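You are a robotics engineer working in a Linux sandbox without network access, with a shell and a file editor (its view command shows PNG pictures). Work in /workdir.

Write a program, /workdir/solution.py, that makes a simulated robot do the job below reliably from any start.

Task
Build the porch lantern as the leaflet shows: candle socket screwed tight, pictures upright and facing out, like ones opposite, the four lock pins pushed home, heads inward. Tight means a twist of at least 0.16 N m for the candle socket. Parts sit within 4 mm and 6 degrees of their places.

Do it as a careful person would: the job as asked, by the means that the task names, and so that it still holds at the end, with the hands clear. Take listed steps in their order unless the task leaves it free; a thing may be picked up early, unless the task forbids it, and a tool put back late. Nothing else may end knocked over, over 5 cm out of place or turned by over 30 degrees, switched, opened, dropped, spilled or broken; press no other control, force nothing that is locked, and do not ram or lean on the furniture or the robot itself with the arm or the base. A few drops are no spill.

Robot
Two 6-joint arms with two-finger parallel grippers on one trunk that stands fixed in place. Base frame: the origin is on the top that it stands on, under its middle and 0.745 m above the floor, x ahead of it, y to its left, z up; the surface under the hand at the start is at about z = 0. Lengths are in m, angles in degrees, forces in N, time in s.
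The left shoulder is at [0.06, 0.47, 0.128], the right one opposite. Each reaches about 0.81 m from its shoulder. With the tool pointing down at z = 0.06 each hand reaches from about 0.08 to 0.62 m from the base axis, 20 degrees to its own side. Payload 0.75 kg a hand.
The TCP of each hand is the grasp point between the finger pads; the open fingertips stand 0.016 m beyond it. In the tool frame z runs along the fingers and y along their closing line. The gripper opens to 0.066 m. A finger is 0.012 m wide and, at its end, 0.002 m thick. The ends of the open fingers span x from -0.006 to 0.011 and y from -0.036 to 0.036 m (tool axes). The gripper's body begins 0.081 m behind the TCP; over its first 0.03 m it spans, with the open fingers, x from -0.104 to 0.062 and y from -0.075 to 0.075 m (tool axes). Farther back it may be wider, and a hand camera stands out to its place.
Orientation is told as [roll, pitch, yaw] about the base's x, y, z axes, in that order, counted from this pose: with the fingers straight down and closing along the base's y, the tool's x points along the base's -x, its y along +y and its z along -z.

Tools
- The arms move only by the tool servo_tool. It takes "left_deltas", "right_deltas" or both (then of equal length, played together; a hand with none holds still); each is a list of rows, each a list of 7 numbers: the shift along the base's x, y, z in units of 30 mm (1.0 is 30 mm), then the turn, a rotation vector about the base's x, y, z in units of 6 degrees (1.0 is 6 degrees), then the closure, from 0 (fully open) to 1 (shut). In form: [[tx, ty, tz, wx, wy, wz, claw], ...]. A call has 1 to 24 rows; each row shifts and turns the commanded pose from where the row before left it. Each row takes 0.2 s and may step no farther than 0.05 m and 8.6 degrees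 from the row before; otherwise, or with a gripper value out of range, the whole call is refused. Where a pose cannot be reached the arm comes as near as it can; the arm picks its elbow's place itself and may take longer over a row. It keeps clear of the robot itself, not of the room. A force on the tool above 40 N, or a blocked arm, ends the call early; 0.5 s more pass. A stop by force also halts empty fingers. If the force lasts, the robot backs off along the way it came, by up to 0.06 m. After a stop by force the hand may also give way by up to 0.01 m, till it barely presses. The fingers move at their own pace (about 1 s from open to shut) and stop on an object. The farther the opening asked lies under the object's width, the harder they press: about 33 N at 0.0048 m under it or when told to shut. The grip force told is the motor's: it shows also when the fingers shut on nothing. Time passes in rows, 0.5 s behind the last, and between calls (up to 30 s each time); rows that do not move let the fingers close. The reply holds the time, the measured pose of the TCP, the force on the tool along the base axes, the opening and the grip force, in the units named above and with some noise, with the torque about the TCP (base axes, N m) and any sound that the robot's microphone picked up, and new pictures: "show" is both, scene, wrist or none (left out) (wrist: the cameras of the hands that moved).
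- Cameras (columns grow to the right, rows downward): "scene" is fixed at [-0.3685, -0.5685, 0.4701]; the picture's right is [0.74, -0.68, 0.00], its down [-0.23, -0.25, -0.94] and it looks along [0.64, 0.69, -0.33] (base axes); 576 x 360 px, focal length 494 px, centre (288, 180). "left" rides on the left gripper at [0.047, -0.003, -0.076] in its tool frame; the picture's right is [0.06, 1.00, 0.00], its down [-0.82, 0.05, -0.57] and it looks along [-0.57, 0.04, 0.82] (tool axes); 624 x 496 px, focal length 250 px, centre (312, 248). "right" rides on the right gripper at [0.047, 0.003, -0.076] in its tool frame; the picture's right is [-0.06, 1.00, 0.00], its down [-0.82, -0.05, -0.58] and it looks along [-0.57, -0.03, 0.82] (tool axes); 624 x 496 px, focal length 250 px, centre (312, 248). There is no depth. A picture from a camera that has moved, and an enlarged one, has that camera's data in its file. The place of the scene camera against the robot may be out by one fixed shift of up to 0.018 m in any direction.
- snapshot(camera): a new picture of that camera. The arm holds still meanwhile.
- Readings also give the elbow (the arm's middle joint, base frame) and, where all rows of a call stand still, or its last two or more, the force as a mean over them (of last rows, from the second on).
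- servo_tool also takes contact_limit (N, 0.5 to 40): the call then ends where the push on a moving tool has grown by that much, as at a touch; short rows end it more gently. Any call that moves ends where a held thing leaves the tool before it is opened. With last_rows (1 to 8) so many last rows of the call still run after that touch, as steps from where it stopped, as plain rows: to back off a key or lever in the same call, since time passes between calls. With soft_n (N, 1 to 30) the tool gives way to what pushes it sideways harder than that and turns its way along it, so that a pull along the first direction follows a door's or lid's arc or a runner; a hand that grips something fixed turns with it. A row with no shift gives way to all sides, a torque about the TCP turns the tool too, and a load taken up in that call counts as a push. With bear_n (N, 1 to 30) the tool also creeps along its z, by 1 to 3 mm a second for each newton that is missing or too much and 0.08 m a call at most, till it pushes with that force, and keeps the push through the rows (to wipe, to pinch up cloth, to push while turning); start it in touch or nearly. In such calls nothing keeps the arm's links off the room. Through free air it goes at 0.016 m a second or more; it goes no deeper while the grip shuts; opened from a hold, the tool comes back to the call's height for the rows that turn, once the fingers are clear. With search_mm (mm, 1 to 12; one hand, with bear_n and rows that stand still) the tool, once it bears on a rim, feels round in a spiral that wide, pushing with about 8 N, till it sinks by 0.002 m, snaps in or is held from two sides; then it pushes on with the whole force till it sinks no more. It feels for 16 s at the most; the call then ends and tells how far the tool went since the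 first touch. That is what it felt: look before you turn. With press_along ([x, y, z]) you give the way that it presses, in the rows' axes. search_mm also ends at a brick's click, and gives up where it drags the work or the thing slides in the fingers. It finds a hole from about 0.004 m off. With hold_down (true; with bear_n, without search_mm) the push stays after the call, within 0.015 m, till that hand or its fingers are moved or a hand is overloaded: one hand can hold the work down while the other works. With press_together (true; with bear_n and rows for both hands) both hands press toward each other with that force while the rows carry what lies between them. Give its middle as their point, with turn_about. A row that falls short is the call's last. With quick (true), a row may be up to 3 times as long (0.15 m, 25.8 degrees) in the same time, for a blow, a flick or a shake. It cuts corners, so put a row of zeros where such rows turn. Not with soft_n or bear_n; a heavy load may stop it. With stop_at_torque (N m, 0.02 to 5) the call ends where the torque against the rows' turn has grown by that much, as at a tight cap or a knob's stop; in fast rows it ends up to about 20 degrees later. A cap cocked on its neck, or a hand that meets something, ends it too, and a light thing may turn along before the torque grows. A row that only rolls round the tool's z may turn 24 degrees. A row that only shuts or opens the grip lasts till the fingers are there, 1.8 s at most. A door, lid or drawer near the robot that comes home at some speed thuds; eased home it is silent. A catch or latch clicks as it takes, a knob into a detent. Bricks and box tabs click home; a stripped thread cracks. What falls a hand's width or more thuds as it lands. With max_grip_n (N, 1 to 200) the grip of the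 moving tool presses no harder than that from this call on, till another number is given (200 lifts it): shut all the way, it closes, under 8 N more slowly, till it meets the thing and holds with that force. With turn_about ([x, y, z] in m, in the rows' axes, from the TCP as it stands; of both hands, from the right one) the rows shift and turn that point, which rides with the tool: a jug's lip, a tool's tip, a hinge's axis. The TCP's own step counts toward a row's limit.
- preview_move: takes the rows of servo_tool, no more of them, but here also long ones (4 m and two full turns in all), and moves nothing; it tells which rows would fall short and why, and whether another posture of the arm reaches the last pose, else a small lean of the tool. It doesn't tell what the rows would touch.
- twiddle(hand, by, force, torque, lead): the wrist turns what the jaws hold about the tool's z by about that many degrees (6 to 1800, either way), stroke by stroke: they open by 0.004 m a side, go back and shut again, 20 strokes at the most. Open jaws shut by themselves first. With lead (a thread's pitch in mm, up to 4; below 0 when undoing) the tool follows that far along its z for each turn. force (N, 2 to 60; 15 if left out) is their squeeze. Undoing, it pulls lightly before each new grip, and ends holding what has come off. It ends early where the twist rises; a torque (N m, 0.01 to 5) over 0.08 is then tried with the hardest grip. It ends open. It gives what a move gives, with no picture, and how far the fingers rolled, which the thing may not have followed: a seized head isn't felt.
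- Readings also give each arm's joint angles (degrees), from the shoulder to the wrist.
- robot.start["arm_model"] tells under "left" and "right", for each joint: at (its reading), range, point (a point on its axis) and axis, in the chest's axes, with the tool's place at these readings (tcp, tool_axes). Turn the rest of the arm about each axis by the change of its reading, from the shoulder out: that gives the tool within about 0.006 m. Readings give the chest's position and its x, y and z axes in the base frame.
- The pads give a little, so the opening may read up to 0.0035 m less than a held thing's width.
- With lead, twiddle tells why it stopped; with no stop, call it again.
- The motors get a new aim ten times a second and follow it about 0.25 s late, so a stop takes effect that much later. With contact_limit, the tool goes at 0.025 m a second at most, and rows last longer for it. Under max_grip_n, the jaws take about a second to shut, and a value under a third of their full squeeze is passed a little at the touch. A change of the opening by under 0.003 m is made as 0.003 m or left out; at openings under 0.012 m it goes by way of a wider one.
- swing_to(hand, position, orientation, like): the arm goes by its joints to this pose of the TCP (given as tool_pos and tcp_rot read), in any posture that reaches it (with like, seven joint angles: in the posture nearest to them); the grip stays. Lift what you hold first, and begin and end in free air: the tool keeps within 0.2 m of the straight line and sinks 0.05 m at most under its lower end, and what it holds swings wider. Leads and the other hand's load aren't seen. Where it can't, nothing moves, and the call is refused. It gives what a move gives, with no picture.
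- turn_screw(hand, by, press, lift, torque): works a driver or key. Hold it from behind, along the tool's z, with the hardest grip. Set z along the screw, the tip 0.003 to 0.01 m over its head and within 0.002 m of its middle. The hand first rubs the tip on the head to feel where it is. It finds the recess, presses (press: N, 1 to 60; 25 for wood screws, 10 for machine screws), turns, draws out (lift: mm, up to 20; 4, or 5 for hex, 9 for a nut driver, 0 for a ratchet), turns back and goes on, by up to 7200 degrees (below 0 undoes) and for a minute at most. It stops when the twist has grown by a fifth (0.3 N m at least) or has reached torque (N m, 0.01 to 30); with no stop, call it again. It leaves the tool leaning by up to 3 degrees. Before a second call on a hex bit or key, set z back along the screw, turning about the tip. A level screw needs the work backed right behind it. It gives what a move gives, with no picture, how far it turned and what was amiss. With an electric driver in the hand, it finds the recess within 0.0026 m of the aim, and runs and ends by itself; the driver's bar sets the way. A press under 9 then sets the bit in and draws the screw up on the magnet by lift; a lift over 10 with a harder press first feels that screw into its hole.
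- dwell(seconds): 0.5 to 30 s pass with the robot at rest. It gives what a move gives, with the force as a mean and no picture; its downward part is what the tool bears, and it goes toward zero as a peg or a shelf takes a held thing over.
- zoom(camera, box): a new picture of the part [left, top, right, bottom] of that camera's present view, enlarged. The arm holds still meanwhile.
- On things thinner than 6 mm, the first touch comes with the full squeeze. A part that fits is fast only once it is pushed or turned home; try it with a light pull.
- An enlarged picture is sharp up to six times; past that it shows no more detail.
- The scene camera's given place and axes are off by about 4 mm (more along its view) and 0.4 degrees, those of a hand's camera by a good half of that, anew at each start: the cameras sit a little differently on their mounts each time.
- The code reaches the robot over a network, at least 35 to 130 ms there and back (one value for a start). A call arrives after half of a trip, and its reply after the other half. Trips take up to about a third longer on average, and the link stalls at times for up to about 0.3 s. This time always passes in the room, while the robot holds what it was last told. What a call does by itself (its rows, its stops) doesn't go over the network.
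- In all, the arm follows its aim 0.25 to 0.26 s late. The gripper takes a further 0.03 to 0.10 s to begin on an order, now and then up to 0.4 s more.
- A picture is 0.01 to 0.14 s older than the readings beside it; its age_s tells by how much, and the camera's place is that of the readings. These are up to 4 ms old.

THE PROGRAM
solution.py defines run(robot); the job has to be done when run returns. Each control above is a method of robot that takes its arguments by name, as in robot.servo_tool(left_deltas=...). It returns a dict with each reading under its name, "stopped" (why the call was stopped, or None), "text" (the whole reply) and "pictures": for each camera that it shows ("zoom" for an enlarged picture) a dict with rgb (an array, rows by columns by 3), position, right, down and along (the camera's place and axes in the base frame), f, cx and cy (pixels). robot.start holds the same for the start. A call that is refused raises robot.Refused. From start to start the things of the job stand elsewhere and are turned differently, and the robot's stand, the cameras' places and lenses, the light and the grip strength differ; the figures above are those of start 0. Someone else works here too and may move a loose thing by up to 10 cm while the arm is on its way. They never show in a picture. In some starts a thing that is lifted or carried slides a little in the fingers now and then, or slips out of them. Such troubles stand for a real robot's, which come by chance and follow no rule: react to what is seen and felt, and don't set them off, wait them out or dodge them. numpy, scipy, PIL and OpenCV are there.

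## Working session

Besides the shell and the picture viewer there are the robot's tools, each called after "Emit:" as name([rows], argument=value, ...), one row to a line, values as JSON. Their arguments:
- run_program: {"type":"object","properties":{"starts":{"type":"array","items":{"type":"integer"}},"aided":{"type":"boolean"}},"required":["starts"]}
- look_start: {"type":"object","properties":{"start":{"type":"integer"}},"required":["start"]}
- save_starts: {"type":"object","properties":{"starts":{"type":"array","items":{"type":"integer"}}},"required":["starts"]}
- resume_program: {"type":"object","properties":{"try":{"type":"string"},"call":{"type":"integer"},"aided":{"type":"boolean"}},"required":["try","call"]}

Start 0 reads:
time: 0.0
left_tool_pos: [0.3189, 0.1524, 0.2707]
left_tcp_rot: [0.7, 0.5, -0.2]
left_wrist_force: [-0.2, 0.9, -0.6]
left_ft_torque: [-0.08, -0.01, -0.01]
left_grip_width: 0.066
left_gripper_force: 0.0
left_joint angles: [50.8, 11.8, 0.0, 66.5, 0.0, 102.7, 50.6]
left_elbow: [0.135, 0.377, 0.41]
right_tool_pos: [0.3404, -0.0948, 0.2356]
right_tcp_rot: [-0.8, 0.5, 0.3]
right_wrist_force: [-0.9, 0.1, -0.5]
right_ft_torque: [0.02, -0.02, 0.01]
right_grip_width: 0.066
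right_gripper_force: 0.2
right_joint angles: [53.3, 24.2, 0.0, 54.7, 0.0, 102.0, 52.9]
right_elbow: [0.1659, -0.3281, 0.3769]
chest position: [-0.0001, -0.0, 0.128]
chest axes: [[1.0, 0.0, 0.0], [0.0, 1.0, 0.0], [0.0, 0.0, 1.0]]
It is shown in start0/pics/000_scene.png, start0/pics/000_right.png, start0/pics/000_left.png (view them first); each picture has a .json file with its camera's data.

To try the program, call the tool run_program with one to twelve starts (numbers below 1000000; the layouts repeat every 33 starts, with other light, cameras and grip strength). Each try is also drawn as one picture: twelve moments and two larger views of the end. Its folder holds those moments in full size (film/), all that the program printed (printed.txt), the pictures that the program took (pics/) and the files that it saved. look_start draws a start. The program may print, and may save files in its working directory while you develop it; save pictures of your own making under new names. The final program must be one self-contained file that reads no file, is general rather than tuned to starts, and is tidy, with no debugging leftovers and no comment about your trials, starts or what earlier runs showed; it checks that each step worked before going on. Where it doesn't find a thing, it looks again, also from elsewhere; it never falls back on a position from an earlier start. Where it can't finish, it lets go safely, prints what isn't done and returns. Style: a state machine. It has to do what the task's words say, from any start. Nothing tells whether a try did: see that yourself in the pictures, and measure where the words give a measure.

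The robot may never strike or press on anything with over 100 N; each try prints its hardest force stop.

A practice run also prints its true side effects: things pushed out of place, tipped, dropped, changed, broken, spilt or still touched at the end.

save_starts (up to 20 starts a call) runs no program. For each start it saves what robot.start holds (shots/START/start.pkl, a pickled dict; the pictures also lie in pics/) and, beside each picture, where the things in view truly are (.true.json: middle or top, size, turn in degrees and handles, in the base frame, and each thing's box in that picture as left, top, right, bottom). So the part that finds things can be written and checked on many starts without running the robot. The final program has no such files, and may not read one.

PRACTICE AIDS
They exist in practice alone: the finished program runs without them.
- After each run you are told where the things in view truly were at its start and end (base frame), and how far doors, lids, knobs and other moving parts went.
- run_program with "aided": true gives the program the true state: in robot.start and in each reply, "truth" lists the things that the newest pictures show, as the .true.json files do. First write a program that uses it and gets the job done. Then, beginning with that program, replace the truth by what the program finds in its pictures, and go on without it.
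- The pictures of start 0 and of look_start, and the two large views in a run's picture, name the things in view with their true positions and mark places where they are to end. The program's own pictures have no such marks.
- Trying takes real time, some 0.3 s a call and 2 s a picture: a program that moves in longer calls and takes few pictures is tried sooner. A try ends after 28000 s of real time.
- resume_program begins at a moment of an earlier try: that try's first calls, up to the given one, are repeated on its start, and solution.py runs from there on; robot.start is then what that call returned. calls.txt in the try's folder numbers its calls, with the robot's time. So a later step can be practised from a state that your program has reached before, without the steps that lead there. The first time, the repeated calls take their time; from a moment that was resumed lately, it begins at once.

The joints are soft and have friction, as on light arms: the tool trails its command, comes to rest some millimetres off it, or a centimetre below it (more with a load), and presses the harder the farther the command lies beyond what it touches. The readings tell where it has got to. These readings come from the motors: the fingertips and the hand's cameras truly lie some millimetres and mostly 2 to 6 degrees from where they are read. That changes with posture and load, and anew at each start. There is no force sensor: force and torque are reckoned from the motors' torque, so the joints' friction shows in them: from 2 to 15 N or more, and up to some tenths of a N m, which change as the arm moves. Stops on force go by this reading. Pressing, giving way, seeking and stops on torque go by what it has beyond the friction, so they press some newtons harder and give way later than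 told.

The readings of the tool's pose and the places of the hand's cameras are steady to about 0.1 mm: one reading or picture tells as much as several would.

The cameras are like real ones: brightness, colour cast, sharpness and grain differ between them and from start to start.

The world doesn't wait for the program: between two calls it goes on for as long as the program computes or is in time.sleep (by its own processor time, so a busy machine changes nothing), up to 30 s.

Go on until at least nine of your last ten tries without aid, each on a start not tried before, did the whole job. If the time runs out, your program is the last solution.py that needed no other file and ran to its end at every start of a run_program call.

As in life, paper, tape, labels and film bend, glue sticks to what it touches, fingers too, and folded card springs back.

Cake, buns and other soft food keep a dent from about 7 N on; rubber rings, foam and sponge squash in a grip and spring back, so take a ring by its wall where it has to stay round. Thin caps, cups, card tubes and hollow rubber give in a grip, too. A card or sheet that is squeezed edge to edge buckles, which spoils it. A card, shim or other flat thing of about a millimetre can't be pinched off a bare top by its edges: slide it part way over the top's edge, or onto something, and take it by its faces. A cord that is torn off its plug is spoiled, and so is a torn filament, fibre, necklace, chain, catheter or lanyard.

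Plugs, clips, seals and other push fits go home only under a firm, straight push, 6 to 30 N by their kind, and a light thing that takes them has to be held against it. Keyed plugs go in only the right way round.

```bash
cd /workdir; ls -laR . | head -50; cat start0/pics/*.json; nproc; free -g; python3 -V
```

```text
.:
total 16
drwxr-xr-x  4 agent agent 4096 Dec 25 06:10 .
drwxr-xr-x 22 root  root  4096 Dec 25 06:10 ..
drwxr-xr-x  2 agent agent 4096 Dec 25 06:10 pics
drwxr-xr-x  3 agent agent 4096 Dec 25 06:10 start0

./pics:
total 8
drwxr-xr-x 2 agent agent 4096 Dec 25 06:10 .
drwxr-xr-x 4 agent agent 4096 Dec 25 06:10 ..

./start0:
total 12
drwxr-xr-x 3 agent agent 4096 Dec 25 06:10 .
drwxr-xr-x 4 agent agent 4096 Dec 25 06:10 ..
drwxr-xr-x 2 agent agent 4096 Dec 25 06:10 pics

./start0/pics:
total 1360
drwxr-xr-x 2 agent agent   4096 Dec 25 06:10 .
drwxr-xr-x 3 agent agent   4096 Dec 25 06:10 ..
-rw-r--r-- 1 agent agent    197 Jan  1  1970 000_left.json
-rw-r--r-- 1 agent agent 430012 Jan  1  1970 000_left.png
-rw-r--r-- 1 agent agent    201 Jan  1  1970 000_right.json
-rw-r--r-- 1 agent agent 521818 Jan  1  1970 000_right.png
-rw-r--r-- 1 agent agent    200 Jan  1  1970 000_scene.json
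-rw-r--r-- 1 agent agent 414013 Jan  1  1970 000_scene.png
{"position": [0.2735, 0.1491, 0.3474], "right": [-0.0559, 0.9984, 0.0131], "down": [0.8224, 0.0386, 0.5676], "along": [0.5661, 0.0425, -0.8232], "f": 250.5, "cx": 312.0, "cy": 248.0, "age_s": 0.12}{"position": [0.2938, -0.0913, 0.3107], "right": [0.0555, 0.9983, -0.0145], "down": [0.8217, -0.0374, 0.5687], "along": [0.5672, -0.0434, -0.8224], "f": 250.5, "cx": 312.0, "cy": 248.0, "age_s": 0.121}{"position": [-0.3685, -0.5685, 0.4701], "right": [0.7375, -0.6754, 0.0], "down": [-0.2261, -0.2469, -0.9423], "along": [0.6364, 0.6949, -0.3348], "f": 494.5, "cx": 288.0, "cy": 180.0, "age_s": 0.122}2
               total        used        free      shared  buff/cache   available
Mem:               3           0           3           0           0           3
Swap:              0           0           0
Python 3.13.15
```

View /workdir/start0/pics/000_scene.png

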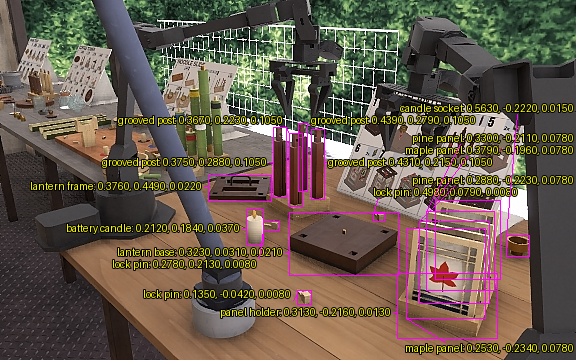

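View /workdir/start0/pics/000_right.png

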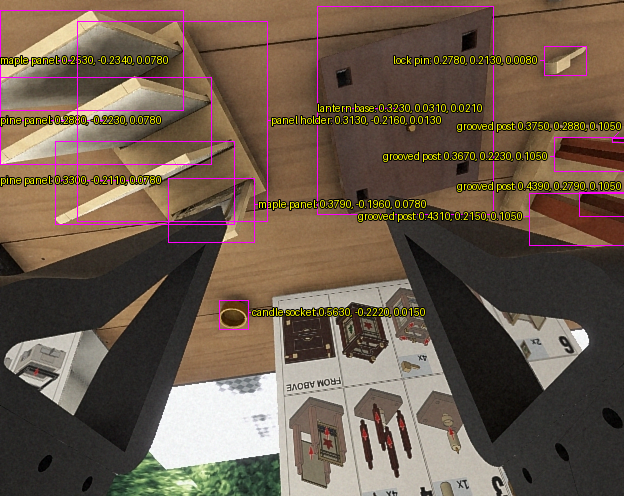

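View /workdir/start0/pics/000_left.png

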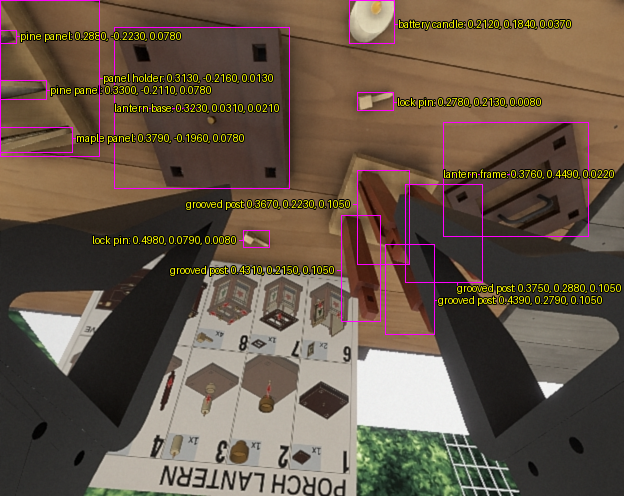

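Emit:
save_starts(starts=[0,1,2,3,4,5,6,7,8,9,10,11,12,13,14,15,16,17,18,19])

```text
shots/0: start.pkl, pics/000_scene.true.json, pics/000_right.true.json, pics/000_left.true.json
shots/1: start.pkl, pics/000_scene.true.json, pics/000_right.true.json, pics/000_left.true.json
shots/2: start.pkl, pics/000_scene.true.json, pics/000_right.true.json, pics/000_left.true.json
shots/3: start.pkl, pics/000_scene.true.json, pics/000_right.true.json, pics/000_left.true.json
shots/4: start.pkl, pics/000_scene.true.json, pics/000_right.true.json, pics/000_left.true.json
shots/5: start.pkl, pics/000_scene.true.json, pics/000_right.true.json, pics/000_left.true.json
shots/6: start.pkl, pics/000_scene.true.json, pics/000_right.true.json, pics/000_left.true.json
shots/7: start.pkl, pics/000_scene.true.json, pics/000_right.true.json, pics/000_left.true.json
shots/8: start.pkl, pics/000_scene.true.json, pics/000_right.true.json, pics/000_left.true.json
shots/9: start.pkl, pics/000_scene.true.json, pics/000_right.true.json, pics/000_left.true.json
shots/10: start.pkl, pics/000_scene.true.json, pics/000_right.true.json, pics/000_left.true.json
shots/11: start.pkl, pics/000_scene.true.json, pics/000_right.true.json, pics/000_left.true.json
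shots/12: start.pkl, pics/000_scene.true.json, pics/000_right.true.json, pics/000_left.true.json
shots/13: start.pkl, pics/000_scene.true.json, pics/000_right.true.json, pics/000_left.true.json
shots/14: start.pkl, pics/000_scene.true.json, pics/000_right.true.json, pics/000_left.true.json
shots/15: start.pkl, pics/000_scene.true.json, pics/000_right.true.json, pics/000_left.true.json
shots/16: start.pkl, pics/000_scene.true.json, pics/000_right.true.json, pics/000_left.true.json
shots/17: start.pkl, pics/000_scene.true.json, pics/000_right.true.json, pics/000_left.true.json
shots/18: start.pkl, pics/000_scene.true.json, pics/000_right.true.json, pics/000_left.true.json
shots/19: start.pkl, pics/000_scene.true.json, pics/000_right.true.json, pics/000_left.true.json
```

Emit:
look_start(start=1)

```text
time: 0.0
left_tool_pos: [0.3054, 0.3748, 0.2625]
left_tcp_rot: [0.3, 0.6, 0.0]
left_wrist_force: [-0.5, -1.1, -0.4]
left_ft_torque: [0.01, -0.04, 0.01]
left_grip_width: 0.0661
left_gripper_force: 0.0
left_joint angles: [21.3, -17.4, 0.0, 101.6, 0.0, 96.5, 21.2]
left_elbow: [0.029, 0.4821, 0.432]
right_tool_pos: [0.2885, -0.0158, 0.2347]
right_tcp_rot: [-0.9, 0.5, 0.2]
right_wrist_force: [1.2, 1.1, 0.7]
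right_ft_torque: [-0.04, -0.04, 0.02]
right_grip_width: 0.0661
right_gripper_force: 0.0
right_joint angles: [63.3, 37.9, 0.0, 31.4, 0.1, 111.7, 63.0]
right_elbow: [0.164, -0.263, 0.3281]
chest position: [-0.0002, 0.0001, 0.1279]
chest axes: [[1.0, 0.0, 0.0], [0.0, 1.0, 0.0], [0.0, 0.0, 1.0]]
pictures: runs/002_start1/pics/000_scene.png, runs/002_start1/pics/000_right.png, runs/002_start1/pics/000_left.png
```

```bash
cd /workdir; ls -R shots/0; cat shots/0/pics/000_scene.true.json | python3 -m json.tool --compact; echo; python3 -c "
import pickle
s=pickle.load(open('shots/0/start.pkl','rb'))
for k,v in s.items():
    if k=='pictures': print({c:{kk:(vv if kk!='rgb' else vv.shape) for kk,vv in p.items()} for c,p in v.items()})
    else: print(k,repr(v))
"
```

```text
shots/0:
pics
start.pkl

shots/0/pics:
000_left.json
000_left.png
000_left.true.json
000_right.json
000_right.png
000_right.true.json
000_scene.json
000_scene.png
000_scene.true.json
{"time_s":0.0,"things":[{"name":"lantern base","centre":[0.323,0.031,0.021],"size":[0.16,0.16,0.042],"yaw":-172.0,"tilt":0,"foot_top_z":[0.0,0.042],"box":[289,212,398,275]},{"name":"battery candle","centre":[0.212,0.184,0.037],"size":[0.034,0.034,0.073],"yaw":-67.0,"tilt":0,"foot_top_z":[0.0,0.073],"box":[246,209,263,244]},{"name":"grooved post","centre":[0.375,0.288,0.105],"size":[0.022,0.022,0.193],"yaw":-97.0,"tilt":0,"foot_top_z":[0.009,0.202],"box":[273,127,286,197]},{"name":"grooved post","centre":[0.439,0.279,0.105],"size":[0.022,0.022,0.193],"yaw":-7.0,"tilt":0,"foot_top_z":[0.009,0.202],"box":[298,123,307,191]},{"name":"lock pin","centre":[0.278,0.213,0.008],"size":[0.04,0.012,0.016],"yaw":-67.0,"tilt":0,"foot_top_z":[0.0,0.016],"box":[263,221,279,230]},{"name":"grooved post","centre":[0.367,0.223,0.105],"size":[0.022,0.022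,0.193],"yaw":-97.0,"tilt":0,"foot_top_z":[0.009,0.202],"box":[289,133,302,206]},{"name":"lock pin","centre":[0.135,-0.042,0.008],"size":[0.04,0.012,0.016],"yaw":-109.0,"tilt":0,"foot_top_z":[0.0,0.016],"box":[297,290,311,304]},{"name":"grooved post","centre":[0.431,0.215,0.105],"size":[0.022,0.022,0.193],"yaw":-7.0,"tilt":0,"foot_top_z":[0.009,0.202],"box":[311,129,324,199]},{"name":"lock pin","centre":[0.498,0.079,0.008],"size":[0.04,0.012,0.016],"yaw":-117.0,"tilt":0,"foot_top_z":[0.0,0.016],"box":[373,213,384,221]},{"name":"maple panel","centre":[0.253,-0.234,0.078],"size":[0.106,0.005,0.139],"yaw":-73.0,"tilt":3,"foot_top_z":[0.008,0.147],"box":[406,228,485,318]},{"name":"pine panel","centre":[0.288,-0.223,0.078],"size":[0.106,0.005,0.139],"yaw":-73.0,"tilt":3,"foot_top_z":[0.008,0.147],"box":[419,221,489,303]},{"name":"maple panel","centre":[0.379,-0.196,0.078],"size":[0.106,0.005,0.139],"yaw":-73.0,"tilt":3,"foot_top_z":[0.008,0.147],"box":[435,200,500,279]},{"name":"pine panel","centre":[0.33,-0.211,0.078],"size":[0.106,0.005,0.139],"yaw":-73.0,"tilt":3,"foot_top_z":[0.008,0.147],"box":[426,211,494,290]},{"name":"lantern frame","centre":[0.376,0.449,0.022],"size":[0.152,0.152,0.044],"yaw":135.0,"tilt":0,"foot_top_z":[0.0,0.044],"box":[208,175,271,201]},{"name":"candle socket","centre":[0.563,-0.222,0.015],"size":[0.042,0.042,0.03],"yaw":157.0,"tilt":0,"foot_top_z":[0.0,0.03],"box":[506,235,529,256]},{"name":"panel holder","centre":[0.313,-0.216,0.013],"size":[0.124,0.164,0.026],"yaw":-73.0,"tilt":0,"foot_top_z":[0.0,0.026],"box":[397,273,497,338]}]}

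stopped None
text 'time: 0.0\nleft_tool_pos: [0.3189, 0.1524, 0.2707]\nleft_tcp_rot: [0.7, 0.5, -0.2]\nleft_wrist_force: [-0.2, 0.9, -0.6]\nleft_ft_torque: [-0.08, -0.01, -0.01]\nleft_grip_width: 0.066\nleft_gripper_force: 0.0\nleft_joint angles: [50.8, 11.8, 0.0, 66.5, 0.0, 102.7, 50.6]\nleft_elbow: [0.135, 0.377, 0.41]\nright_tool_pos: [0.3404, -0.0948, 0.2356]\nright_tcp_rot: [-0.8, 0.5, 0.3]\nright_wrist_force: [-0.9, 0.1, -0.5]\nright_ft_torque: [0.02, -0.02, 0.01]\nright_grip_width: 0.066\nright_gripper_force: 0.2\nright_joint angles: [53.3, 24.2, 0.0, 54.7, 0.0, 102.0, 52.9]\nright_elbow: [0.1659, -0.3281, 0.3769]\nchest position: [-0.0001, -0.0, 0.128]\nchest axes: [[1.0, 0.0, 0.0], [0.0, 1.0, 0.0], [0.0, 0.0, 1.0]]'
time 0.0
left_tool_pos [0.3189, 0.1524, 0.2707]
left_tcp_rot [0.7, 0.5, -0.2]
left_wrist_force [-0.2, 0.9, -0.6]
left_ft_torque [-0.08, -0.01, -0.01]
left_grip_width 0.066
left_gripper_force 0.0
left_joint angles [50.8, 11.8, 0.0, 66.5, 0.0, 102.7, 50.6]
left_elbow [0.135, 0.377, 0.41]
right_tool_pos [0.3404, -0.0948, 0.2356]
right_tcp_rot [-0.8, 0.5, 0.3]
right_wrist_force [-0.9, 0.1, -0.5]
right_ft_torque [0.02, -0.02, 0.01]
right_grip_width 0.066
right_gripper_force 0.2
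right_joint angles [53.3, 24.2, 0.0, 54.7, 0.0, 102.0, 52.9]
right_elbow [0.1659, -0.3281, 0.3769]
chest position [-0.0001, -0.0, 0.128]
chest axes [[1.0, 0.0, 0.0], [0.0, 1.0, 0.0], [0.0, 0.0, 1.0]]
{'scene': {'position': array([-0.3685, -0.5685,  0.4701]), 'right': array([ 0.7375, -0.6754,  0.    ]), 'down': array([-0.2261, -0.2469, -0.9423]), 'along': array([ 0.6364,  0.6949, -0.3348]), 'f': 494.5, 'cx': 288.0, 'cy': 180.0, 'age_s': 0.122, 'rgb': (360, 576, 3)}, 'right': {'position': array([ 0.2938, -0.0913,  0.3107]), 'right': array([ 0.0555,  0.9983, -0.0145]), 'down': array([ 0.8217, -0.0374,  0.5687]), 'along': array([ 0.5672, -0.0434, -0.8224]), 'f': 250.5, 'cx': 312.0, 'cy': 248.0, 'age_s': 0.121, 'rgb': (496, 624, 3)}, 'left': {'position': array([0.2735, 0.1491, 0.3474]), 'right': array([-0.0559,  0.9984,  0.0131]), 'down': array([0.8224, 0.0386, 0.5676]), 'along': array([ 0.5661,  0.0425, -0.8232]), 'f': 250.5, 'cx': 312.0, 'cy': 248.0, 'age_s': 0.12, 'rgb': (496, 624, 3)}}
arm_model {'left': {'at': [50.82, 11.77, 0.0, 66.51, -0.02, 102.67, 50.61], 'range': [[-175.0, 175.0], [-104.0, 70.0], [0.0, 0.0], [2.0, 178.0], [-175.0, 175.0], [-105.0, 126.0], [-175.0, 175.0]], 'point': [[0.06, 0.47, -0.048], [0.06, 0.47, 0.0], [0.06, 0.47, 0.0], [0.1355, 0.3774, 0.2816], [0.2592, 0.2256, 0.3222], [0.321, 0.1497, 0.3425], [0.32, 0.151, 0.2378]], 'axis': [[0.0, 0.0, -1.0], [0.7752, 0.6317, 0.0], [0.0, 0.0, 0.0], [0.7752, 0.6317, 0.0], [-0.6185, 0.759, -0.2032], [0.7752, 0.6317, 0.0003], [0.0102, -0.013, 0.9999]], 'slides': [False, False, False, False, False, False, False], 'tcp': [0.3191, 0.1523, 0.1428], 'tool_axes': [[-1.0, 0.0029, 0.0094], [0.003, 0.9999, 0.013], [-0.0094, 0.013, -0.9999]]}, 'right': {'at': [53.26, 24.16, 0.0, 54.72, -0.04, 102.05, 52.91], 'range': [[-175.0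, 175.0], [-104.0, 70.0], [0.0, 0.0], [2.0, 178.0], [-175.0, 175.0], [-105.0, 126.0], [-175.0, 175.0]], 'point': [[0.06, -0.47, -0.048], [0.06, -0.47, 0.0], [0.06, -0.47, 0.0], [0.1659, -0.3281, 0.2494], [0.2833, -0.1708, 0.288], [0.342, -0.0922, 0.3073], [0.3411, -0.0936, 0.2026]], 'axis': [[0.0, 0.0, 1.0], [-0.8013, 0.5982, 0.0], [0.0, 0.0, 0.0], [-0.8013, 0.5982, 0.0], [0.587, 0.7863, 0.193], [-0.8013, 0.5983, -0.0007], [-0.0091, -0.0133, -0.9999]], 'slides': [False, False, False, False, False, False, False], 'tcp': [0.3403, -0.0949, 0.1076], 'tool_axes': [[-1.0, -0.0052, 0.0083], [-0.0053, 0.9999, -0.0133], [-0.0083, -0.0133, -0.9999]]}}
```

Emit:
save_starts(starts=[20,21,22,23,24,25,26,27,28,29,30,31,32])

```text
shots/20: start.pkl, pics/000_scene.true.json, pics/000_right.true.json, pics/000_left.true.json
shots/21: start.pkl, pics/000_scene.true.json, pics/000_right.true.json, pics/000_left.true.json
shots/22: start.pkl, pics/000_scene.true.json, pics/000_right.true.json, pics/000_left.true.json
shots/23: start.pkl, pics/000_scene.true.json, pics/000_right.true.json, pics/000_left.true.json
shots/24: start.pkl, pics/000_scene.true.json, pics/000_right.true.json, pics/000_left.true.json
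shots/25: start.pkl, pics/000_scene.true.json, pics/000_right.true.json, pics/000_left.true.json
shots/26: start.pkl, pics/000_scene.true.json, pics/000_right.true.json, pics/000_left.true.json
shots/27: start.pkl, pics/000_scene.true.json, pics/000_right.true.json, pics/000_left.true.json
shots/28: start.pkl, pics/000_scene.true.json, pics/000_right.true.json, pics/000_left.true.json
shots/29: start.pkl, pics/000_scene.true.json, pics/000_right.true.json, pics/000_left.true.json
shots/30: start.pkl, pics/000_scene.true.json, pics/000_right.true.json, pics/000_left.true.json
shots/31: start.pkl, pics/000_scene.true.json, pics/000_right.true.json, pics/000_left.true.json
shots/32: start.pkl, pics/000_scene.true.json, pics/000_right.true.json, pics/000_left.true.json
```

View /workdir/runs/002_start1/pics/000_scene.png

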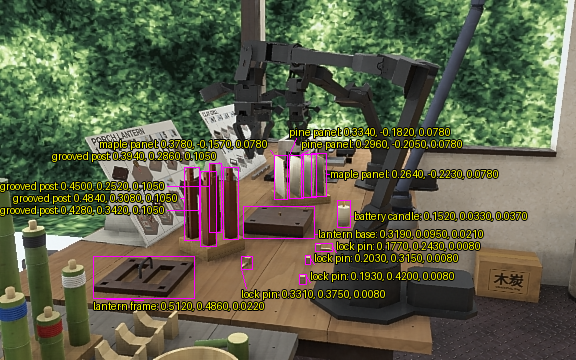

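```bash
cd /workdir; mkdir -p dev; cat > dev/layouts.py <<'E'
import json,pickle,numpy as np,cv2
tiles=[]
for s in range(33):
    st=pickle.load(open(f'shots/{s}/start.pkl','rb'))
    th={}
    for c in ('scene','left','right'):
        for t in json.load(open(f'shots/{s}/pics/000_{c}.true.json'))['things']:
            th[(t['name'],tuple(t['centre']))]=t
    im=np.full((300,460,3),255,np.uint8)
    P=lambda x,y:(int(230-y*330),int(270-x*330))
    for t in th.values():
        cx,cy,_=t['centre'];a=np.radians(t['yaw']);sx,sy,_=t['size']
        pts=[P(cx+np.cos(a)*u*sx/2-np.sin(a)*v*sy/2,cy+np.sin(a)*u*sx/2+np.cos(a)*v*sy/2) for u,v in((1,1),(1,-1),(-1,-1),(-1,1))]
        col={'lock pin':(0,0,255),'candle socket':(0,160,220),'battery candle':(200,0,200),'lantern frame':(255,0,0),'lantern base':(0,0,0)}.get(t['name'],(0,120,0))
        cv2.polylines(im,[np.array(pts)],True,col,1)
    for y in(.47,-.47): cv2.circle(im,P(.06,y),8,(90,90,90),1)
    cv2.circle(im,P(0,0),3,(0,0,0),-1)
    for h in('left','right'): cv2.drawMarker(im,P(*st[h+'_tool_pos'][:2]),(0,200,0),cv2.MARKER_CROSS,6)
    cv2.putText(im,str(s)+' '+str(np.round(st['pictures']['scene']['position'],2)),(3,14),0,.45,(0,0,0))
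    cv2.rectangle(im,(0,0),(459,299),(0,0,0))
    tiles.append(im)
    print(s,len(th),sorted(set(t['name'] for t in th.values())-{'lock pin','candle socket','battery candle','lantern frame','lantern base','grooved post','panel holder'}),[ (t['name'],t['size']) for t in th.values() if t['name'] in('lantern base','lantern frame','candle socket','battery candle')], sum(t['name']=='lock pin' for t in th.values()))
while len(tiles)%4: tiles.append(np.zeros_like(tiles[0]))
rows=[np.hstack(tiles[i:i+4]) for i in range(0,len(tiles),4)]
cv2.imwrite('dev/lay0.png',np.vstack(rows[:5]));cv2.imwrite('dev/lay1.png',np.vstack(rows[5:]))
E
python3 dev/layouts.py
```

```text
0 16 ['maple panel', 'pine panel'] [('lantern base', [0.16, 0.16, 0.042]), ('battery candle', [0.034, 0.034, 0.073]), ('lantern frame', [0.152, 0.152, 0.044]), ('candle socket', [0.042, 0.042, 0.03])] 3
1 16 ['maple panel', 'pine panel'] [('lantern base', [0.16, 0.16, 0.042]), ('battery candle', [0.034, 0.034, 0.073]), ('lantern frame', [0.152, 0.152, 0.044]), ('candle socket', [0.042, 0.042, 0.03])] 4
2 16 ['maple panel', 'pine panel'] [('lantern base', [0.16, 0.16, 0.042]), ('battery candle', [0.034, 0.034, 0.073]), ('lantern frame', [0.152, 0.152, 0.044]), ('candle socket', [0.042, 0.042, 0.03])] 4
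3 16 ['maple panel', 'pine panel'] [('lantern base', [0.16, 0.16, 0.042]), ('battery candle', [0.034, 0.034, 0.073]), ('lantern frame', [0.152, 0.152, 0.044]), ('candle socket', [0.042, 0.042, 0.03])] 3
4 16 ['maple panel', 'pine panel'] [('lantern base', [0.16, 0.16, 0.042]), ('battery candle', [0.034, 0.034, 0.073]), ('lantern frame', [0.152, 0.152, 0.044]), ('candle socket', [0.042, 0.042, 0.03])] 4
5 16 ['maple panel', 'pine panel', 'post holder'] [('lantern base', [0.16, 0.16, 0.042]), ('battery candle', [0.034, 0.034, 0.073]), ('lantern frame', [0.152, 0.152, 0.044]), ('candle socket', [0.042, 0.042, 0.03])] 3
6 16 ['maple panel', 'pine panel'] [('lantern base', [0.16, 0.16, 0.042]), ('battery candle', [0.034, 0.034, 0.073]), ('lantern frame', [0.152, 0.152, 0.044]), ('candle socket', [0.042, 0.042, 0.03])] 4
7 16 ['maple panel', 'pine panel'] [('lantern base', [0.16, 0.16, 0.042]), ('battery candle', [0.034, 0.034, 0.073]), ('lantern frame', [0.152, 0.152, 0.044]), ('candle socket', [0.042, 0.042, 0.03])] 4
8 16 ['maple panel', 'pine panel'] [('lantern base', [0.16, 0.16, 0.042]), ('battery candle', [0.034, 0.034, 0.073]), ('lantern frame', [0.152, 0.152, 0.044]), ('candle socket', [0.042, 0.042, 0.03])] 3
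9 16 ['maple panel', 'pine panel'] [('lantern base', [0.16, 0.16, 0.042]), ('battery candle', [0.034, 0.034, 0.073]), ('lantern frame', [0.152, 0.152, 0.044]), ('candle socket', [0.042, 0.042, 0.03])] 4
10 16 ['maple panel', 'pine panel'] [('lantern base', [0.16, 0.16, 0.042]), ('battery candle', [0.034, 0.034, 0.073]), ('lantern frame', [0.152, 0.152, 0.044]), ('candle socket', [0.042, 0.042, 0.03])] 4
11 16 ['maple panel', 'pine panel', 'rim frame'] [('lantern base', [0.16, 0.16, 0.042]), ('battery candle', [0.034, 0.034, 0.073]), ('lantern frame', [0.152, 0.152, 0.044]), ('candle socket', [0.042, 0.042, 0.03])] 3
12 16 ['maple panel', 'pine panel'] [('lantern base', [0.16, 0.16, 0.042]), ('battery candle', [0.034, 0.034, 0.073]), ('lantern frame', [0.152, 0.152, 0.044]), ('candle socket', [0.042, 0.042, 0.03])] 4
13 16 ['maple panel', 'pine panel'] [('lantern base', [0.16, 0.16, 0.042]), ('battery candle', [0.034, 0.034, 0.073]), ('lantern frame', [0.152, 0.152, 0.044]), ('candle socket', [0.042, 0.042, 0.03])] 4
14 16 ['maple panel', 'pine panel'] [('lantern base', [0.16, 0.16, 0.042]), ('battery candle', [0.034, 0.034, 0.073]), ('lantern frame', [0.152, 0.152, 0.044]), ('candle socket', [0.042, 0.042, 0.03])] 4
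15 16 ['maple panel', 'pine panel'] [('lantern base', [0.16, 0.16, 0.042]), ('battery candle', [0.034, 0.034, 0.073]), ('lantern frame', [0.152, 0.152, 0.044]), ('candle socket', [0.042, 0.042, 0.03])] 4
16 16 ['maple panel', 'pine panel', 'post holder'] [('lantern base', [0.16, 0.16, 0.042]), ('battery candle', [0.034, 0.034, 0.073]), ('lantern frame', [0.152, 0.152, 0.044]), ('candle socket', [0.042, 0.042, 0.03])] 3
17 16 ['maple panel', 'pine panel'] [('lantern base', [0.16, 0.16, 0.042]), ('battery candle', [0.034, 0.034, 0.073]), ('lantern frame', [0.152, 0.152, 0.044]), ('candle socket', [0.042, 0.042, 0.03])] 4
18 16 ['maple panel', 'pine panel'] [('lantern base', [0.16, 0.16, 0.042]), ('battery candle', [0.034, 0.034, 0.073]), ('lantern frame', [0.152, 0.152, 0.044]), ('candle socket', [0.042, 0.042, 0.03])] 4
19 16 ['maple panel', 'pine panel'] [('lantern base', [0.16, 0.16, 0.042]), ('battery candle', [0.034, 0.034, 0.073]), ('lantern frame', [0.152, 0.152, 0.044]), ('candle socket', [0.042, 0.042, 0.03])] 4
20 16 ['maple panel', 'pine panel'] [('lantern base', [0.16, 0.16, 0.042]), ('battery candle', [0.034, 0.034, 0.073]), ('lantern frame', [0.152, 0.152, 0.044]), ('candle socket', [0.042, 0.042, 0.03])] 4
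21 16 ['maple panel', 'pine panel'] [('lantern base', [0.16, 0.16, 0.042]), ('battery candle', [0.034, 0.034, 0.073]), ('lantern frame', [0.152, 0.152, 0.044]), ('candle socket', [0.042, 0.042, 0.03])] 3
22 16 ['maple panel', 'pine panel'] [('lantern base', [0.16, 0.16, 0.042]), ('battery candle', [0.034, 0.034, 0.073]), ('lantern frame', [0.152, 0.152, 0.044]), ('candle socket', [0.042, 0.042, 0.03])] 3
23 16 ['maple panel', 'pine panel'] [('lantern base', [0.16, 0.16, 0.042]), ('battery candle', [0.034, 0.034, 0.073]), ('lantern frame', [0.152, 0.152, 0.044]), ('candle socket', [0.042, 0.042, 0.03])] 4
24 16 ['maple panel', 'pine panel'] [('lantern base', [0.16, 0.16, 0.042]), ('battery candle', [0.034, 0.034, 0.073]), ('lantern frame', [0.152, 0.152, 0.044]), ('candle socket', [0.042, 0.042, 0.03])] 4
25 16 ['maple panel', 'pine panel'] [('lantern base', [0.16, 0.16, 0.042]), ('battery candle', [0.034, 0.034, 0.073]), ('lantern frame', [0.152, 0.152, 0.044]), ('candle socket', [0.042, 0.042, 0.03])] 4
26 16 ['maple panel', 'pine panel'] [('lantern base', [0.16, 0.16, 0.042]), ('battery candle', [0.034, 0.034, 0.073]), ('lantern frame', [0.152, 0.152, 0.044]), ('candle socket', [0.042, 0.042, 0.03])] 4
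27 16 ['maple panel', 'pine panel', 'rim frame'] [('lantern base', [0.16, 0.16, 0.042]), ('battery candle', [0.034, 0.034, 0.073]), ('lantern frame', [0.152, 0.152, 0.044]), ('candle socket', [0.042, 0.042, 0.03])] 3
28 16 ['maple panel', 'pine panel', 'post holder'] [('lantern base', [0.16, 0.16, 0.042]), ('battery candle', [0.034, 0.034, 0.073]), ('lantern frame', [0.152, 0.152, 0.044]), ('candle socket', [0.042, 0.042, 0.03])] 3
29 16 ['maple panel', 'pine panel'] [('lantern base', [0.16, 0.16, 0.042]), ('battery candle', [0.034, 0.034, 0.073]), ('lantern frame', [0.152, 0.152, 0.044]), ('candle socket', [0.042, 0.042, 0.03])] 4
30 16 ['maple panel', 'pine panel'] [('lantern base', [0.16, 0.16, 0.042]), ('battery candle', [0.034, 0.034, 0.073]), ('lantern frame', [0.152, 0.152, 0.044]), ('candle socket', [0.042, 0.042, 0.03])] 4
31 16 ['maple panel', 'pine panel'] [('lantern base', [0.16, 0.16, 0.042]), ('battery candle', [0.034, 0.034, 0.073]), ('lantern frame', [0.152, 0.152, 0.044]), ('candle socket', [0.042, 0.042, 0.03])] 4
32 16 ['maple panel', 'pine panel'] [('lantern base', [0.16, 0.16, 0.042]), ('battery candle', [0.034, 0.034, 0.073]), ('lantern frame', [0.152, 0.152, 0.044]), ('candle socket', [0.042, 0.042, 0.03])] 4
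```

View /workdir/dev/lay0.png

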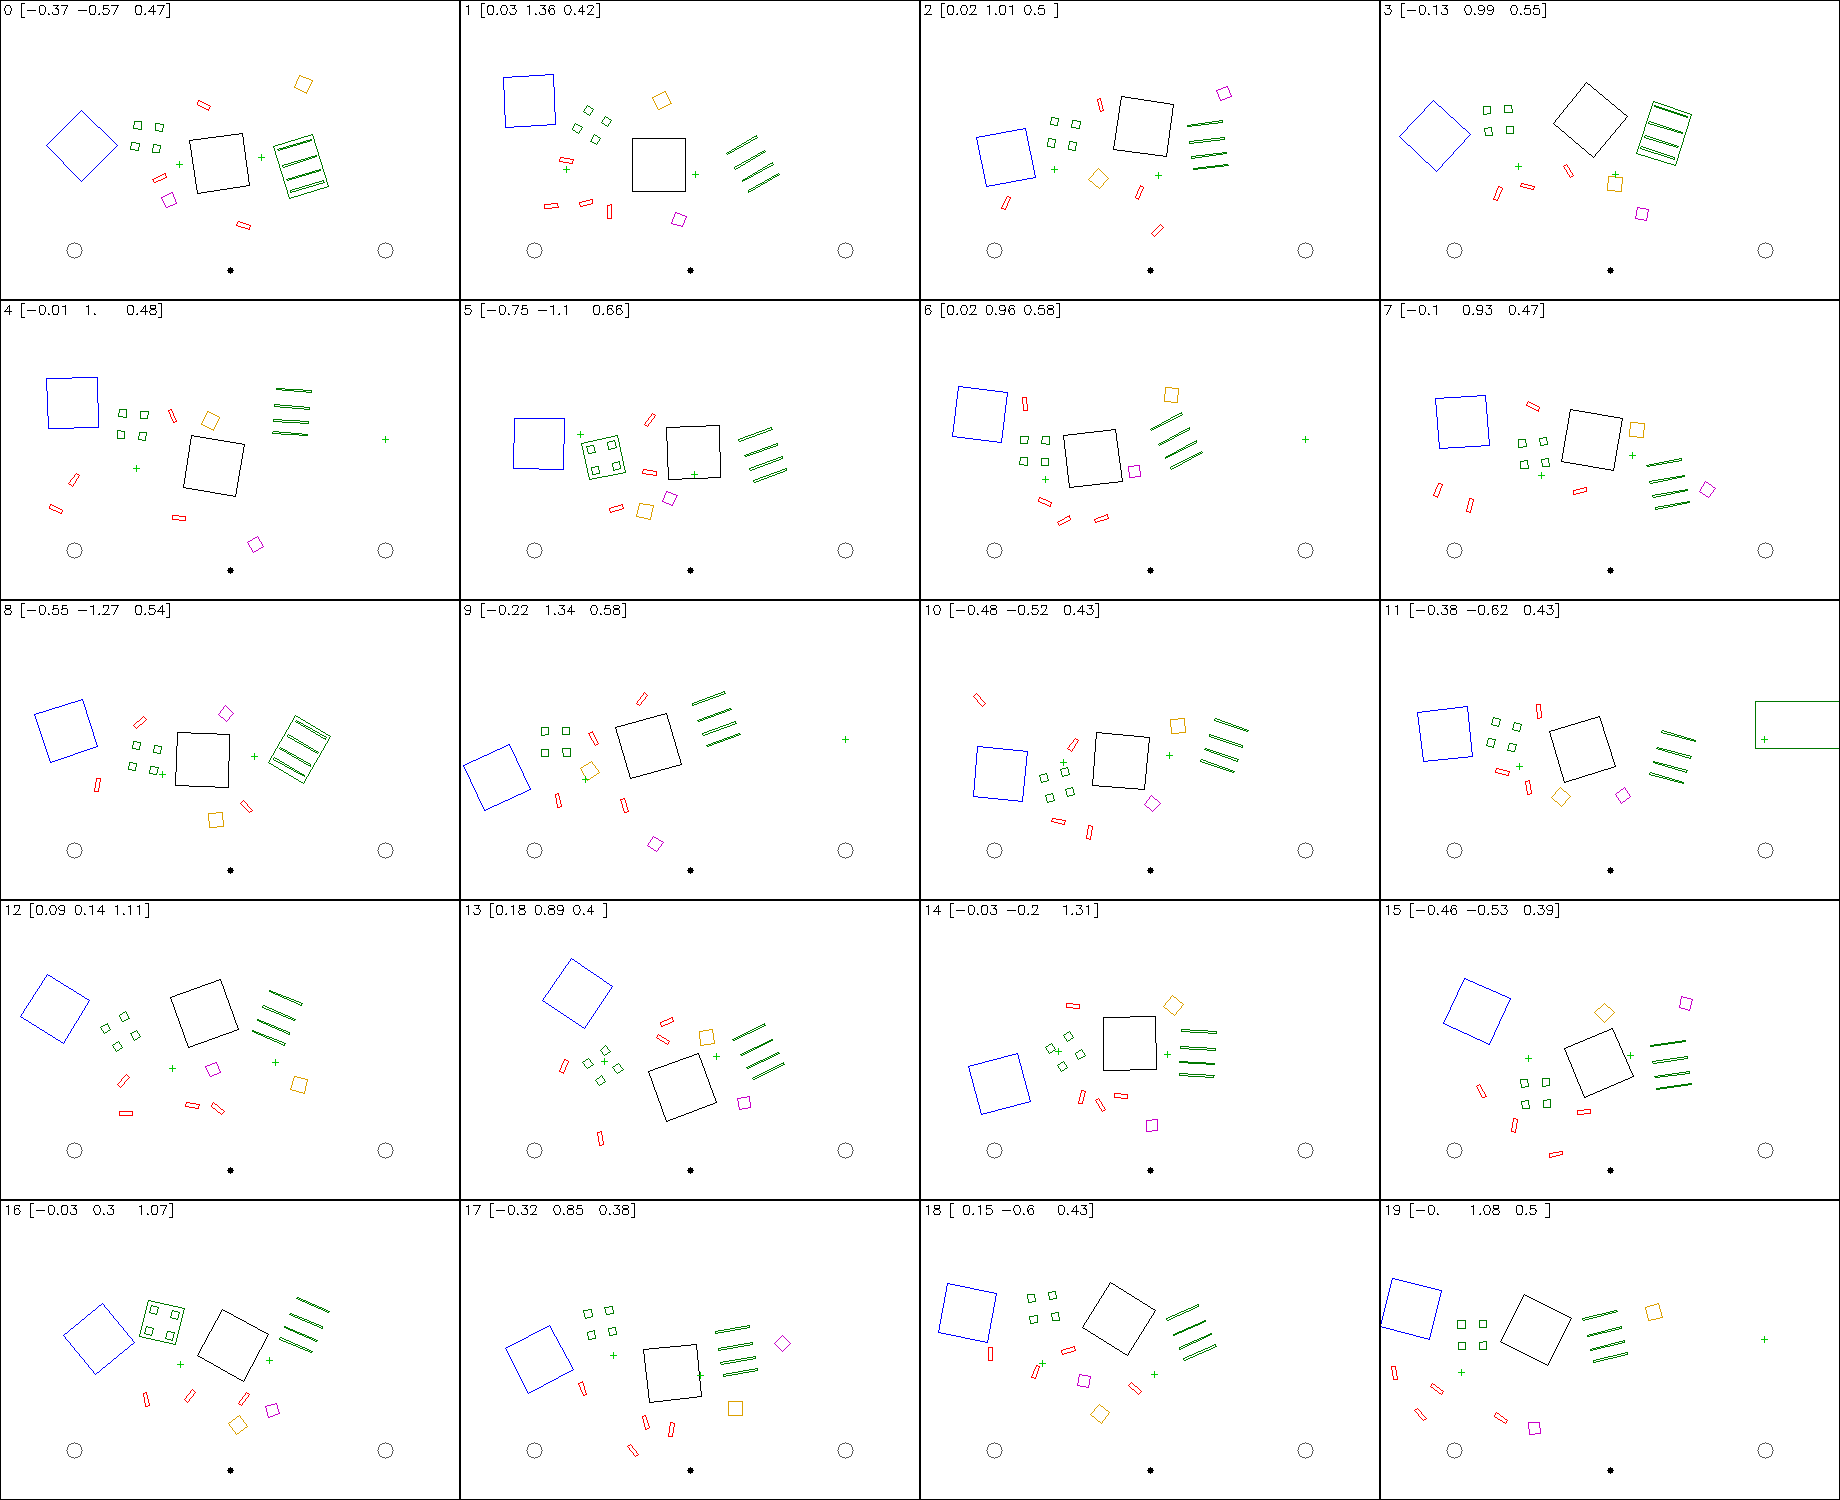

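```bash
cd /workdir; cat > solution.py <<'E'
import numpy as np
def run(robot):
    r=robot.zoom(camera='left',box=[60,250,370,496]); print(r['text'])
    r=robot.zoom(camera='right',box=[260,270,470,496]); print(r['text'])
    r=robot.zoom(camera='scene',box=[330,80,540,220]); print(r['text'])
    r=robot.zoom(camera='scene',box=[255,110,345,220])
    r=robot.zoom(camera='scene',box=[200,160,280,210])
    r=robot.zoom(camera='scene',box=[390,190,540,345])
    r=robot.zoom(camera='left',box=[345,80,405,125])
    r=robot.zoom(camera='left',box=[430,110,600,245])
    r=robot.zoom(camera='left',box=[100,20,310,200])
    r=robot.zoom(camera='right',box=[200,290,270,345])
    print({k:v for k,v in r['pictures']['zoom'].items() if k!='rgb'}, r['pictures']['zoom']['rgb'].shape)
    print(r.keys())
    print(robot.start['truth'])
    print([a for a in dir(robot) if not a.startswith('_')])
E
```

```text
(no output)
```

Emit:
run_program(starts=[0], aided=true)

```text
start 0: the program ran to its end; ended at 0 s after 10 calls; force stops 0; side effects: none; picture: runs/004_start0/film.png
truly, at the start (base frame, m): lantern base middle [0.323, 0.031, 0.021], turned -172.0 degrees; battery candle middle [0.212, 0.184, 0.037], turned -67.0 degrees; grooved post middle [0.375, 0.288, 0.105], turned -97.0 degrees; grooved post middle [0.439, 0.279, 0.105], turned -7.0 degrees; lock pin middle [0.278, 0.213, 0.008], turned -67.0 degrees; grooved post middle [0.367, 0.223, 0.105], turned -97.0 degrees; lock pin middle [0.135, -0.042, 0.008], turned -109.0 degrees; grooved post middle [0.431, 0.215, 0.105], turned -7.0 degrees; lock pin middle [0.498, 0.079, 0.008], turned -117.0 degrees; maple panel middle [0.253, -0.234, 0.078], turned -73.0 degrees; pine panel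 middle [0.288, -0.223, 0.078], turned -73.0 degrees; maple panel middle [0.379, -0.196, 0.078], turned -73.0 degrees; pine panel middle [0.33, -0.211, 0.078], turned -73.0 degrees; lantern frame middle [0.376, 0.449, 0.022], turned 135.0 degrees; candle socket middle [0.563, -0.222, 0.015], turned 157.0 degrees; panel holder middle [0.313, -0.216, 0.013], turned -73.0 degrees
truly, at the end (base frame, m): lantern base middle [0.323, 0.031, 0.021], turned -172.0 degrees; battery candle middle [0.212, 0.184, 0.037], turned -67.0 degrees; grooved post middle [0.375, 0.288, 0.105], turned -97.0 degrees; grooved post middle [0.439, 0.279, 0.105], turned -7.0 degrees; lock pin middle [0.278, 0.213, 0.008], turned -67.0 degrees; grooved post middle [0.367, 0.223, 0.105], turned -97.0 degrees; lock pin middle [0.135, -0.042, 0.008], turned -109.0 degrees; grooved post middle [0.431, 0.215, 0.105], turned -7.0 degrees; lock pin middle [0.498, 0.079, 0.008], turned -117.0 degrees; maple panel middle [0.253, -0.234, 0.078], turned -73.0 degrees; pine panel middle [0.288, -0.223, 0.078], turned -73.0 degrees; maple panel middle [0.379, -0.196, 0.078], turned -73.0 degrees; pine panel middle [0.33, -0.211, 0.078], turned -73.0 degrees; lantern frame middle [0.376, 0.449, 0.022], turned 135.0 degrees; candle socket middle [0.563, -0.222, 0.015], turned 157.0 degrees; panel holder middle [0.313, -0.216, 0.013], turned -73.0 degrees
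0461, -0.8234]), 'f': 2233.2, 'cx': 998.4, 'cy': -371.5, 'age_s': 0.115} (496, 624, 3)
dict_keys(['stopped', 'text', '8.91 times; it has an f, cx and cy of its own', 'truth', 'pictures'])
[{'name': 'lantern base', 'centre': [0.323, 0.031, 0.021], 'size': [0.16, 0.16, 0.042], 'yaw': -172.0, 'tilt': 0, 'foot_top_z': [0.0, 0.042]}, {'name': 'battery candle', 'centre': [0.212, 0.184, 0.037], 'size': [0.034, 0.034, 0.073], 'yaw': -67.0, 'tilt': 0, 'foot_top_z': [0.0, 0.073]}, {'name': 'grooved post', 'centre': [0.375, 0.288, 0.105], 'size': [0.022, 0.022, 0.193], 'yaw': -97.0, 'tilt': 0, 'foot_top_z': [0.009, 0.202]}, {'name': 'grooved post', 'centre': [0.439, 0.279, 0.105], 'size': [0.022, 0.022, 0.193], 'yaw': -7.0, 'tilt': 0, 'foot_top_z': [0.009, 0.202]}, {'name': 'lock pin', 'centre': [0.278, 0.213, 0.008], 'size': [0.04, 0.012, 0.016], 'yaw': -67.0, 'tilt': 0, 'foot_top_z': [0.0, 0.016]}, {'name': 'grooved post', 'centre': [0.367, 0.223, 0.105], 'size': [0.022, 0.022, 0.193], 'yaw': -97.0, 'tilt': 0, 'foot_top_z': [0.009, 0.202]}, {'name': 'lock pin', 'centre': [0.135, -0.042, 0.008], 'size': [0.04, 0.012, 0.016], 'yaw': -109.0, 'tilt': 0, 'foot_top_z': [0.0, 0.016]}, {'name': 'grooved post', 'centre': [0.431, 0.215, 0.105], 'size': [0.022, 0.022, 0.193], 'yaw': -7.0, 'tilt': 0, 'foot_top_z': [0.009, 0.202]}, {'name': 'lock pin', 'centre': [0.498, 0.079, 0.008], 'size': [0.04, 0.012, 0.016], 'yaw': -117.0, 'tilt': 0, 'foot_top_z': [0.0, 0.016]}, {'name': 'maple panel', 'centre': [0.253, -0.234, 0.078], 'size': [0.106, 0.005, 0.139], 'yaw': -73.0, 'tilt': 3, 'foot_top_z': [0.008, 0.147]}, {'name': 'pine panel', 'centre': [0.288, -0.223, 0.078], 'size': [0.106, 0.005, 0.139], 'yaw': -73.0, 'tilt': 3, 'foot_top_z': [0.008, 0.147]}, {'name': 'maple panel', 'centre': [0.379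, -0.196, 0.078], 'size': [0.106, 0.005, 0.139], 'yaw': -73.0, 'tilt': 3, 'foot_top_z': [0.008, 0.147]}, {'name': 'pine panel', 'centre': [0.33, -0.211, 0.078], 'size': [0.106, 0.005, 0.139], 'yaw': -73.0, 'tilt': 3, 'foot_top_z': [0.008, 0.147]}, {'name': 'lantern frame', 'centre': [0.376, 0.449, 0.022], 'size': [0.152, 0.152, 0.044], 'yaw': 135.0, 'tilt': 0, 'foot_top_z': [0.0, 0.044]}, {'name': 'candle socket', 'centre': [0.563, -0.222, 0.015], 'size': [0.042, 0.042, 0.03], 'yaw': 157.0, 'tilt': 0, 'foot_top_z': [0.0, 0.03]}, {'name': 'panel holder', 'centre': [0.313, -0.216, 0.013], 'size': [0.124, 0.164, 0.026], 'yaw': -73.0, 'tilt': 0, 'foot_top_z': [0.0, 0.026]}]
['Refused', 'start']
```

```bash
cd /workdir; ls -R runs/004_start0; cat runs/004_start0/calls.txt; head -20 runs/004_start0/printed.txt | cut -c1-400; cd runs/004_start0/pics; python3 -c "
import cv2,glob,numpy as np
fs=sorted(glob.glob('*zoom*.png'));print(fs)
ims=[cv2.imread(f) for f in fs]
print([i.shape for i in ims])
cv2.imwrite('/workdir/dev/a.png',np.hstack([cv2.resize(ims[i][::-1,::-1],None,fx=1.5,fy=1.5,interpolation=cv2.INTER_CUBIC) if ims[i].shape[0]==496 else cv2.resize(ims[i][::-1,::-1],(936,744)) for i in (0,1)]))
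"
```

```text
runs/004_start0:
calls.txt
film
film.png
pics
printed.txt
solution.py

runs/004_start0/film:
00_0s.png
01_0s.png
02_0s.png
03_0s.png
04_0s.png
05_0s.png
06_0s.png
07_0s.png
08_0s.png
09_0s.png
10_0s.png
11_0s.png

runs/004_start0/pics:
000_left.json
000_left.png
000_right.json
000_right.png
000_scene.json
000_scene.png
001_zoom.json
001_zoom.png
002_zoom.json
002_zoom.png
003_zoom.json
003_zoom.png
004_zoom.json
004_zoom.png
005_zoom.json
005_zoom.png
006_zoom.json
006_zoom.png
007_zoom.json
007_zoom.png
008_zoom.json
008_zoom.png
009_zoom.json
009_zoom.png
010_zoom.json
010_zoom.png
1 0.1 s zoom
2 0.1 s zoom
3 0.1 s zoom
4 0.2 s zoom
5 0.2 s zoom
6 0.3 s zoom
7 0.3 s zoom
8 0.4 s zoom
9 0.4 s zoom
10 0.5 s zoom
2.01 times; it has an f, cx and cy of its own
2.19 times; it has an f, cx and cy of its own
2.57 times; it has an f, cx and cy of its own
{'position': array([ 0.2935, -0.0919,  0.3112]), 'right': array([ 0.0553,  0.9983, -0.0179]), 'down': array([ 0.8228, -0.0354,  0.5672]), 'along': array([ 0.5656, -0.0461, -0.8234]), 'f': 2233.2, 'cx': 998.4, 'cy': -371.5, 'age_s': 0.115} (496, 624, 3)
dict_keys(['stopped', 'text', '8.91 times; it has an f, cx and cy of its own', 'truth', 'pictures'])
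[{'name': 'lantern base', 'centre': [0.323, 0.031, 0.021], 'size': [0.16, 0.16, 0.042], 'yaw': -172.0, 'tilt': 0, 'foot_top_z': [0.0, 0.042]}, {'name': 'battery candle', 'centre': [0.212, 0.184, 0.037], 'size': [0.034, 0.034, 0.073], 'yaw': -67.0, 'tilt': 0, 'foot_top_z': [0.0, 0.073]}, {'name': 'grooved post', 'centre': [0.375, 0.288, 0.105], 'size': [0.022, 0.022, 0.193], 'yaw': -97.0, 'tilt': 0
['Refused', 'start']
['001_zoom.png', '002_zoom.png', '003_zoom.png', '004_zoom.png', '005_zoom.png', '006_zoom.png', '007_zoom.png', '008_zoom.png', '009_zoom.png', '010_zoom.png']
[(496, 624, 3), (496, 624, 3), (360, 576, 3), (360, 576, 3), (360, 576, 3), (360, 576, 3), (496, 624, 3), (496, 624, 3), (496, 624, 3), (496, 624, 3)]
```

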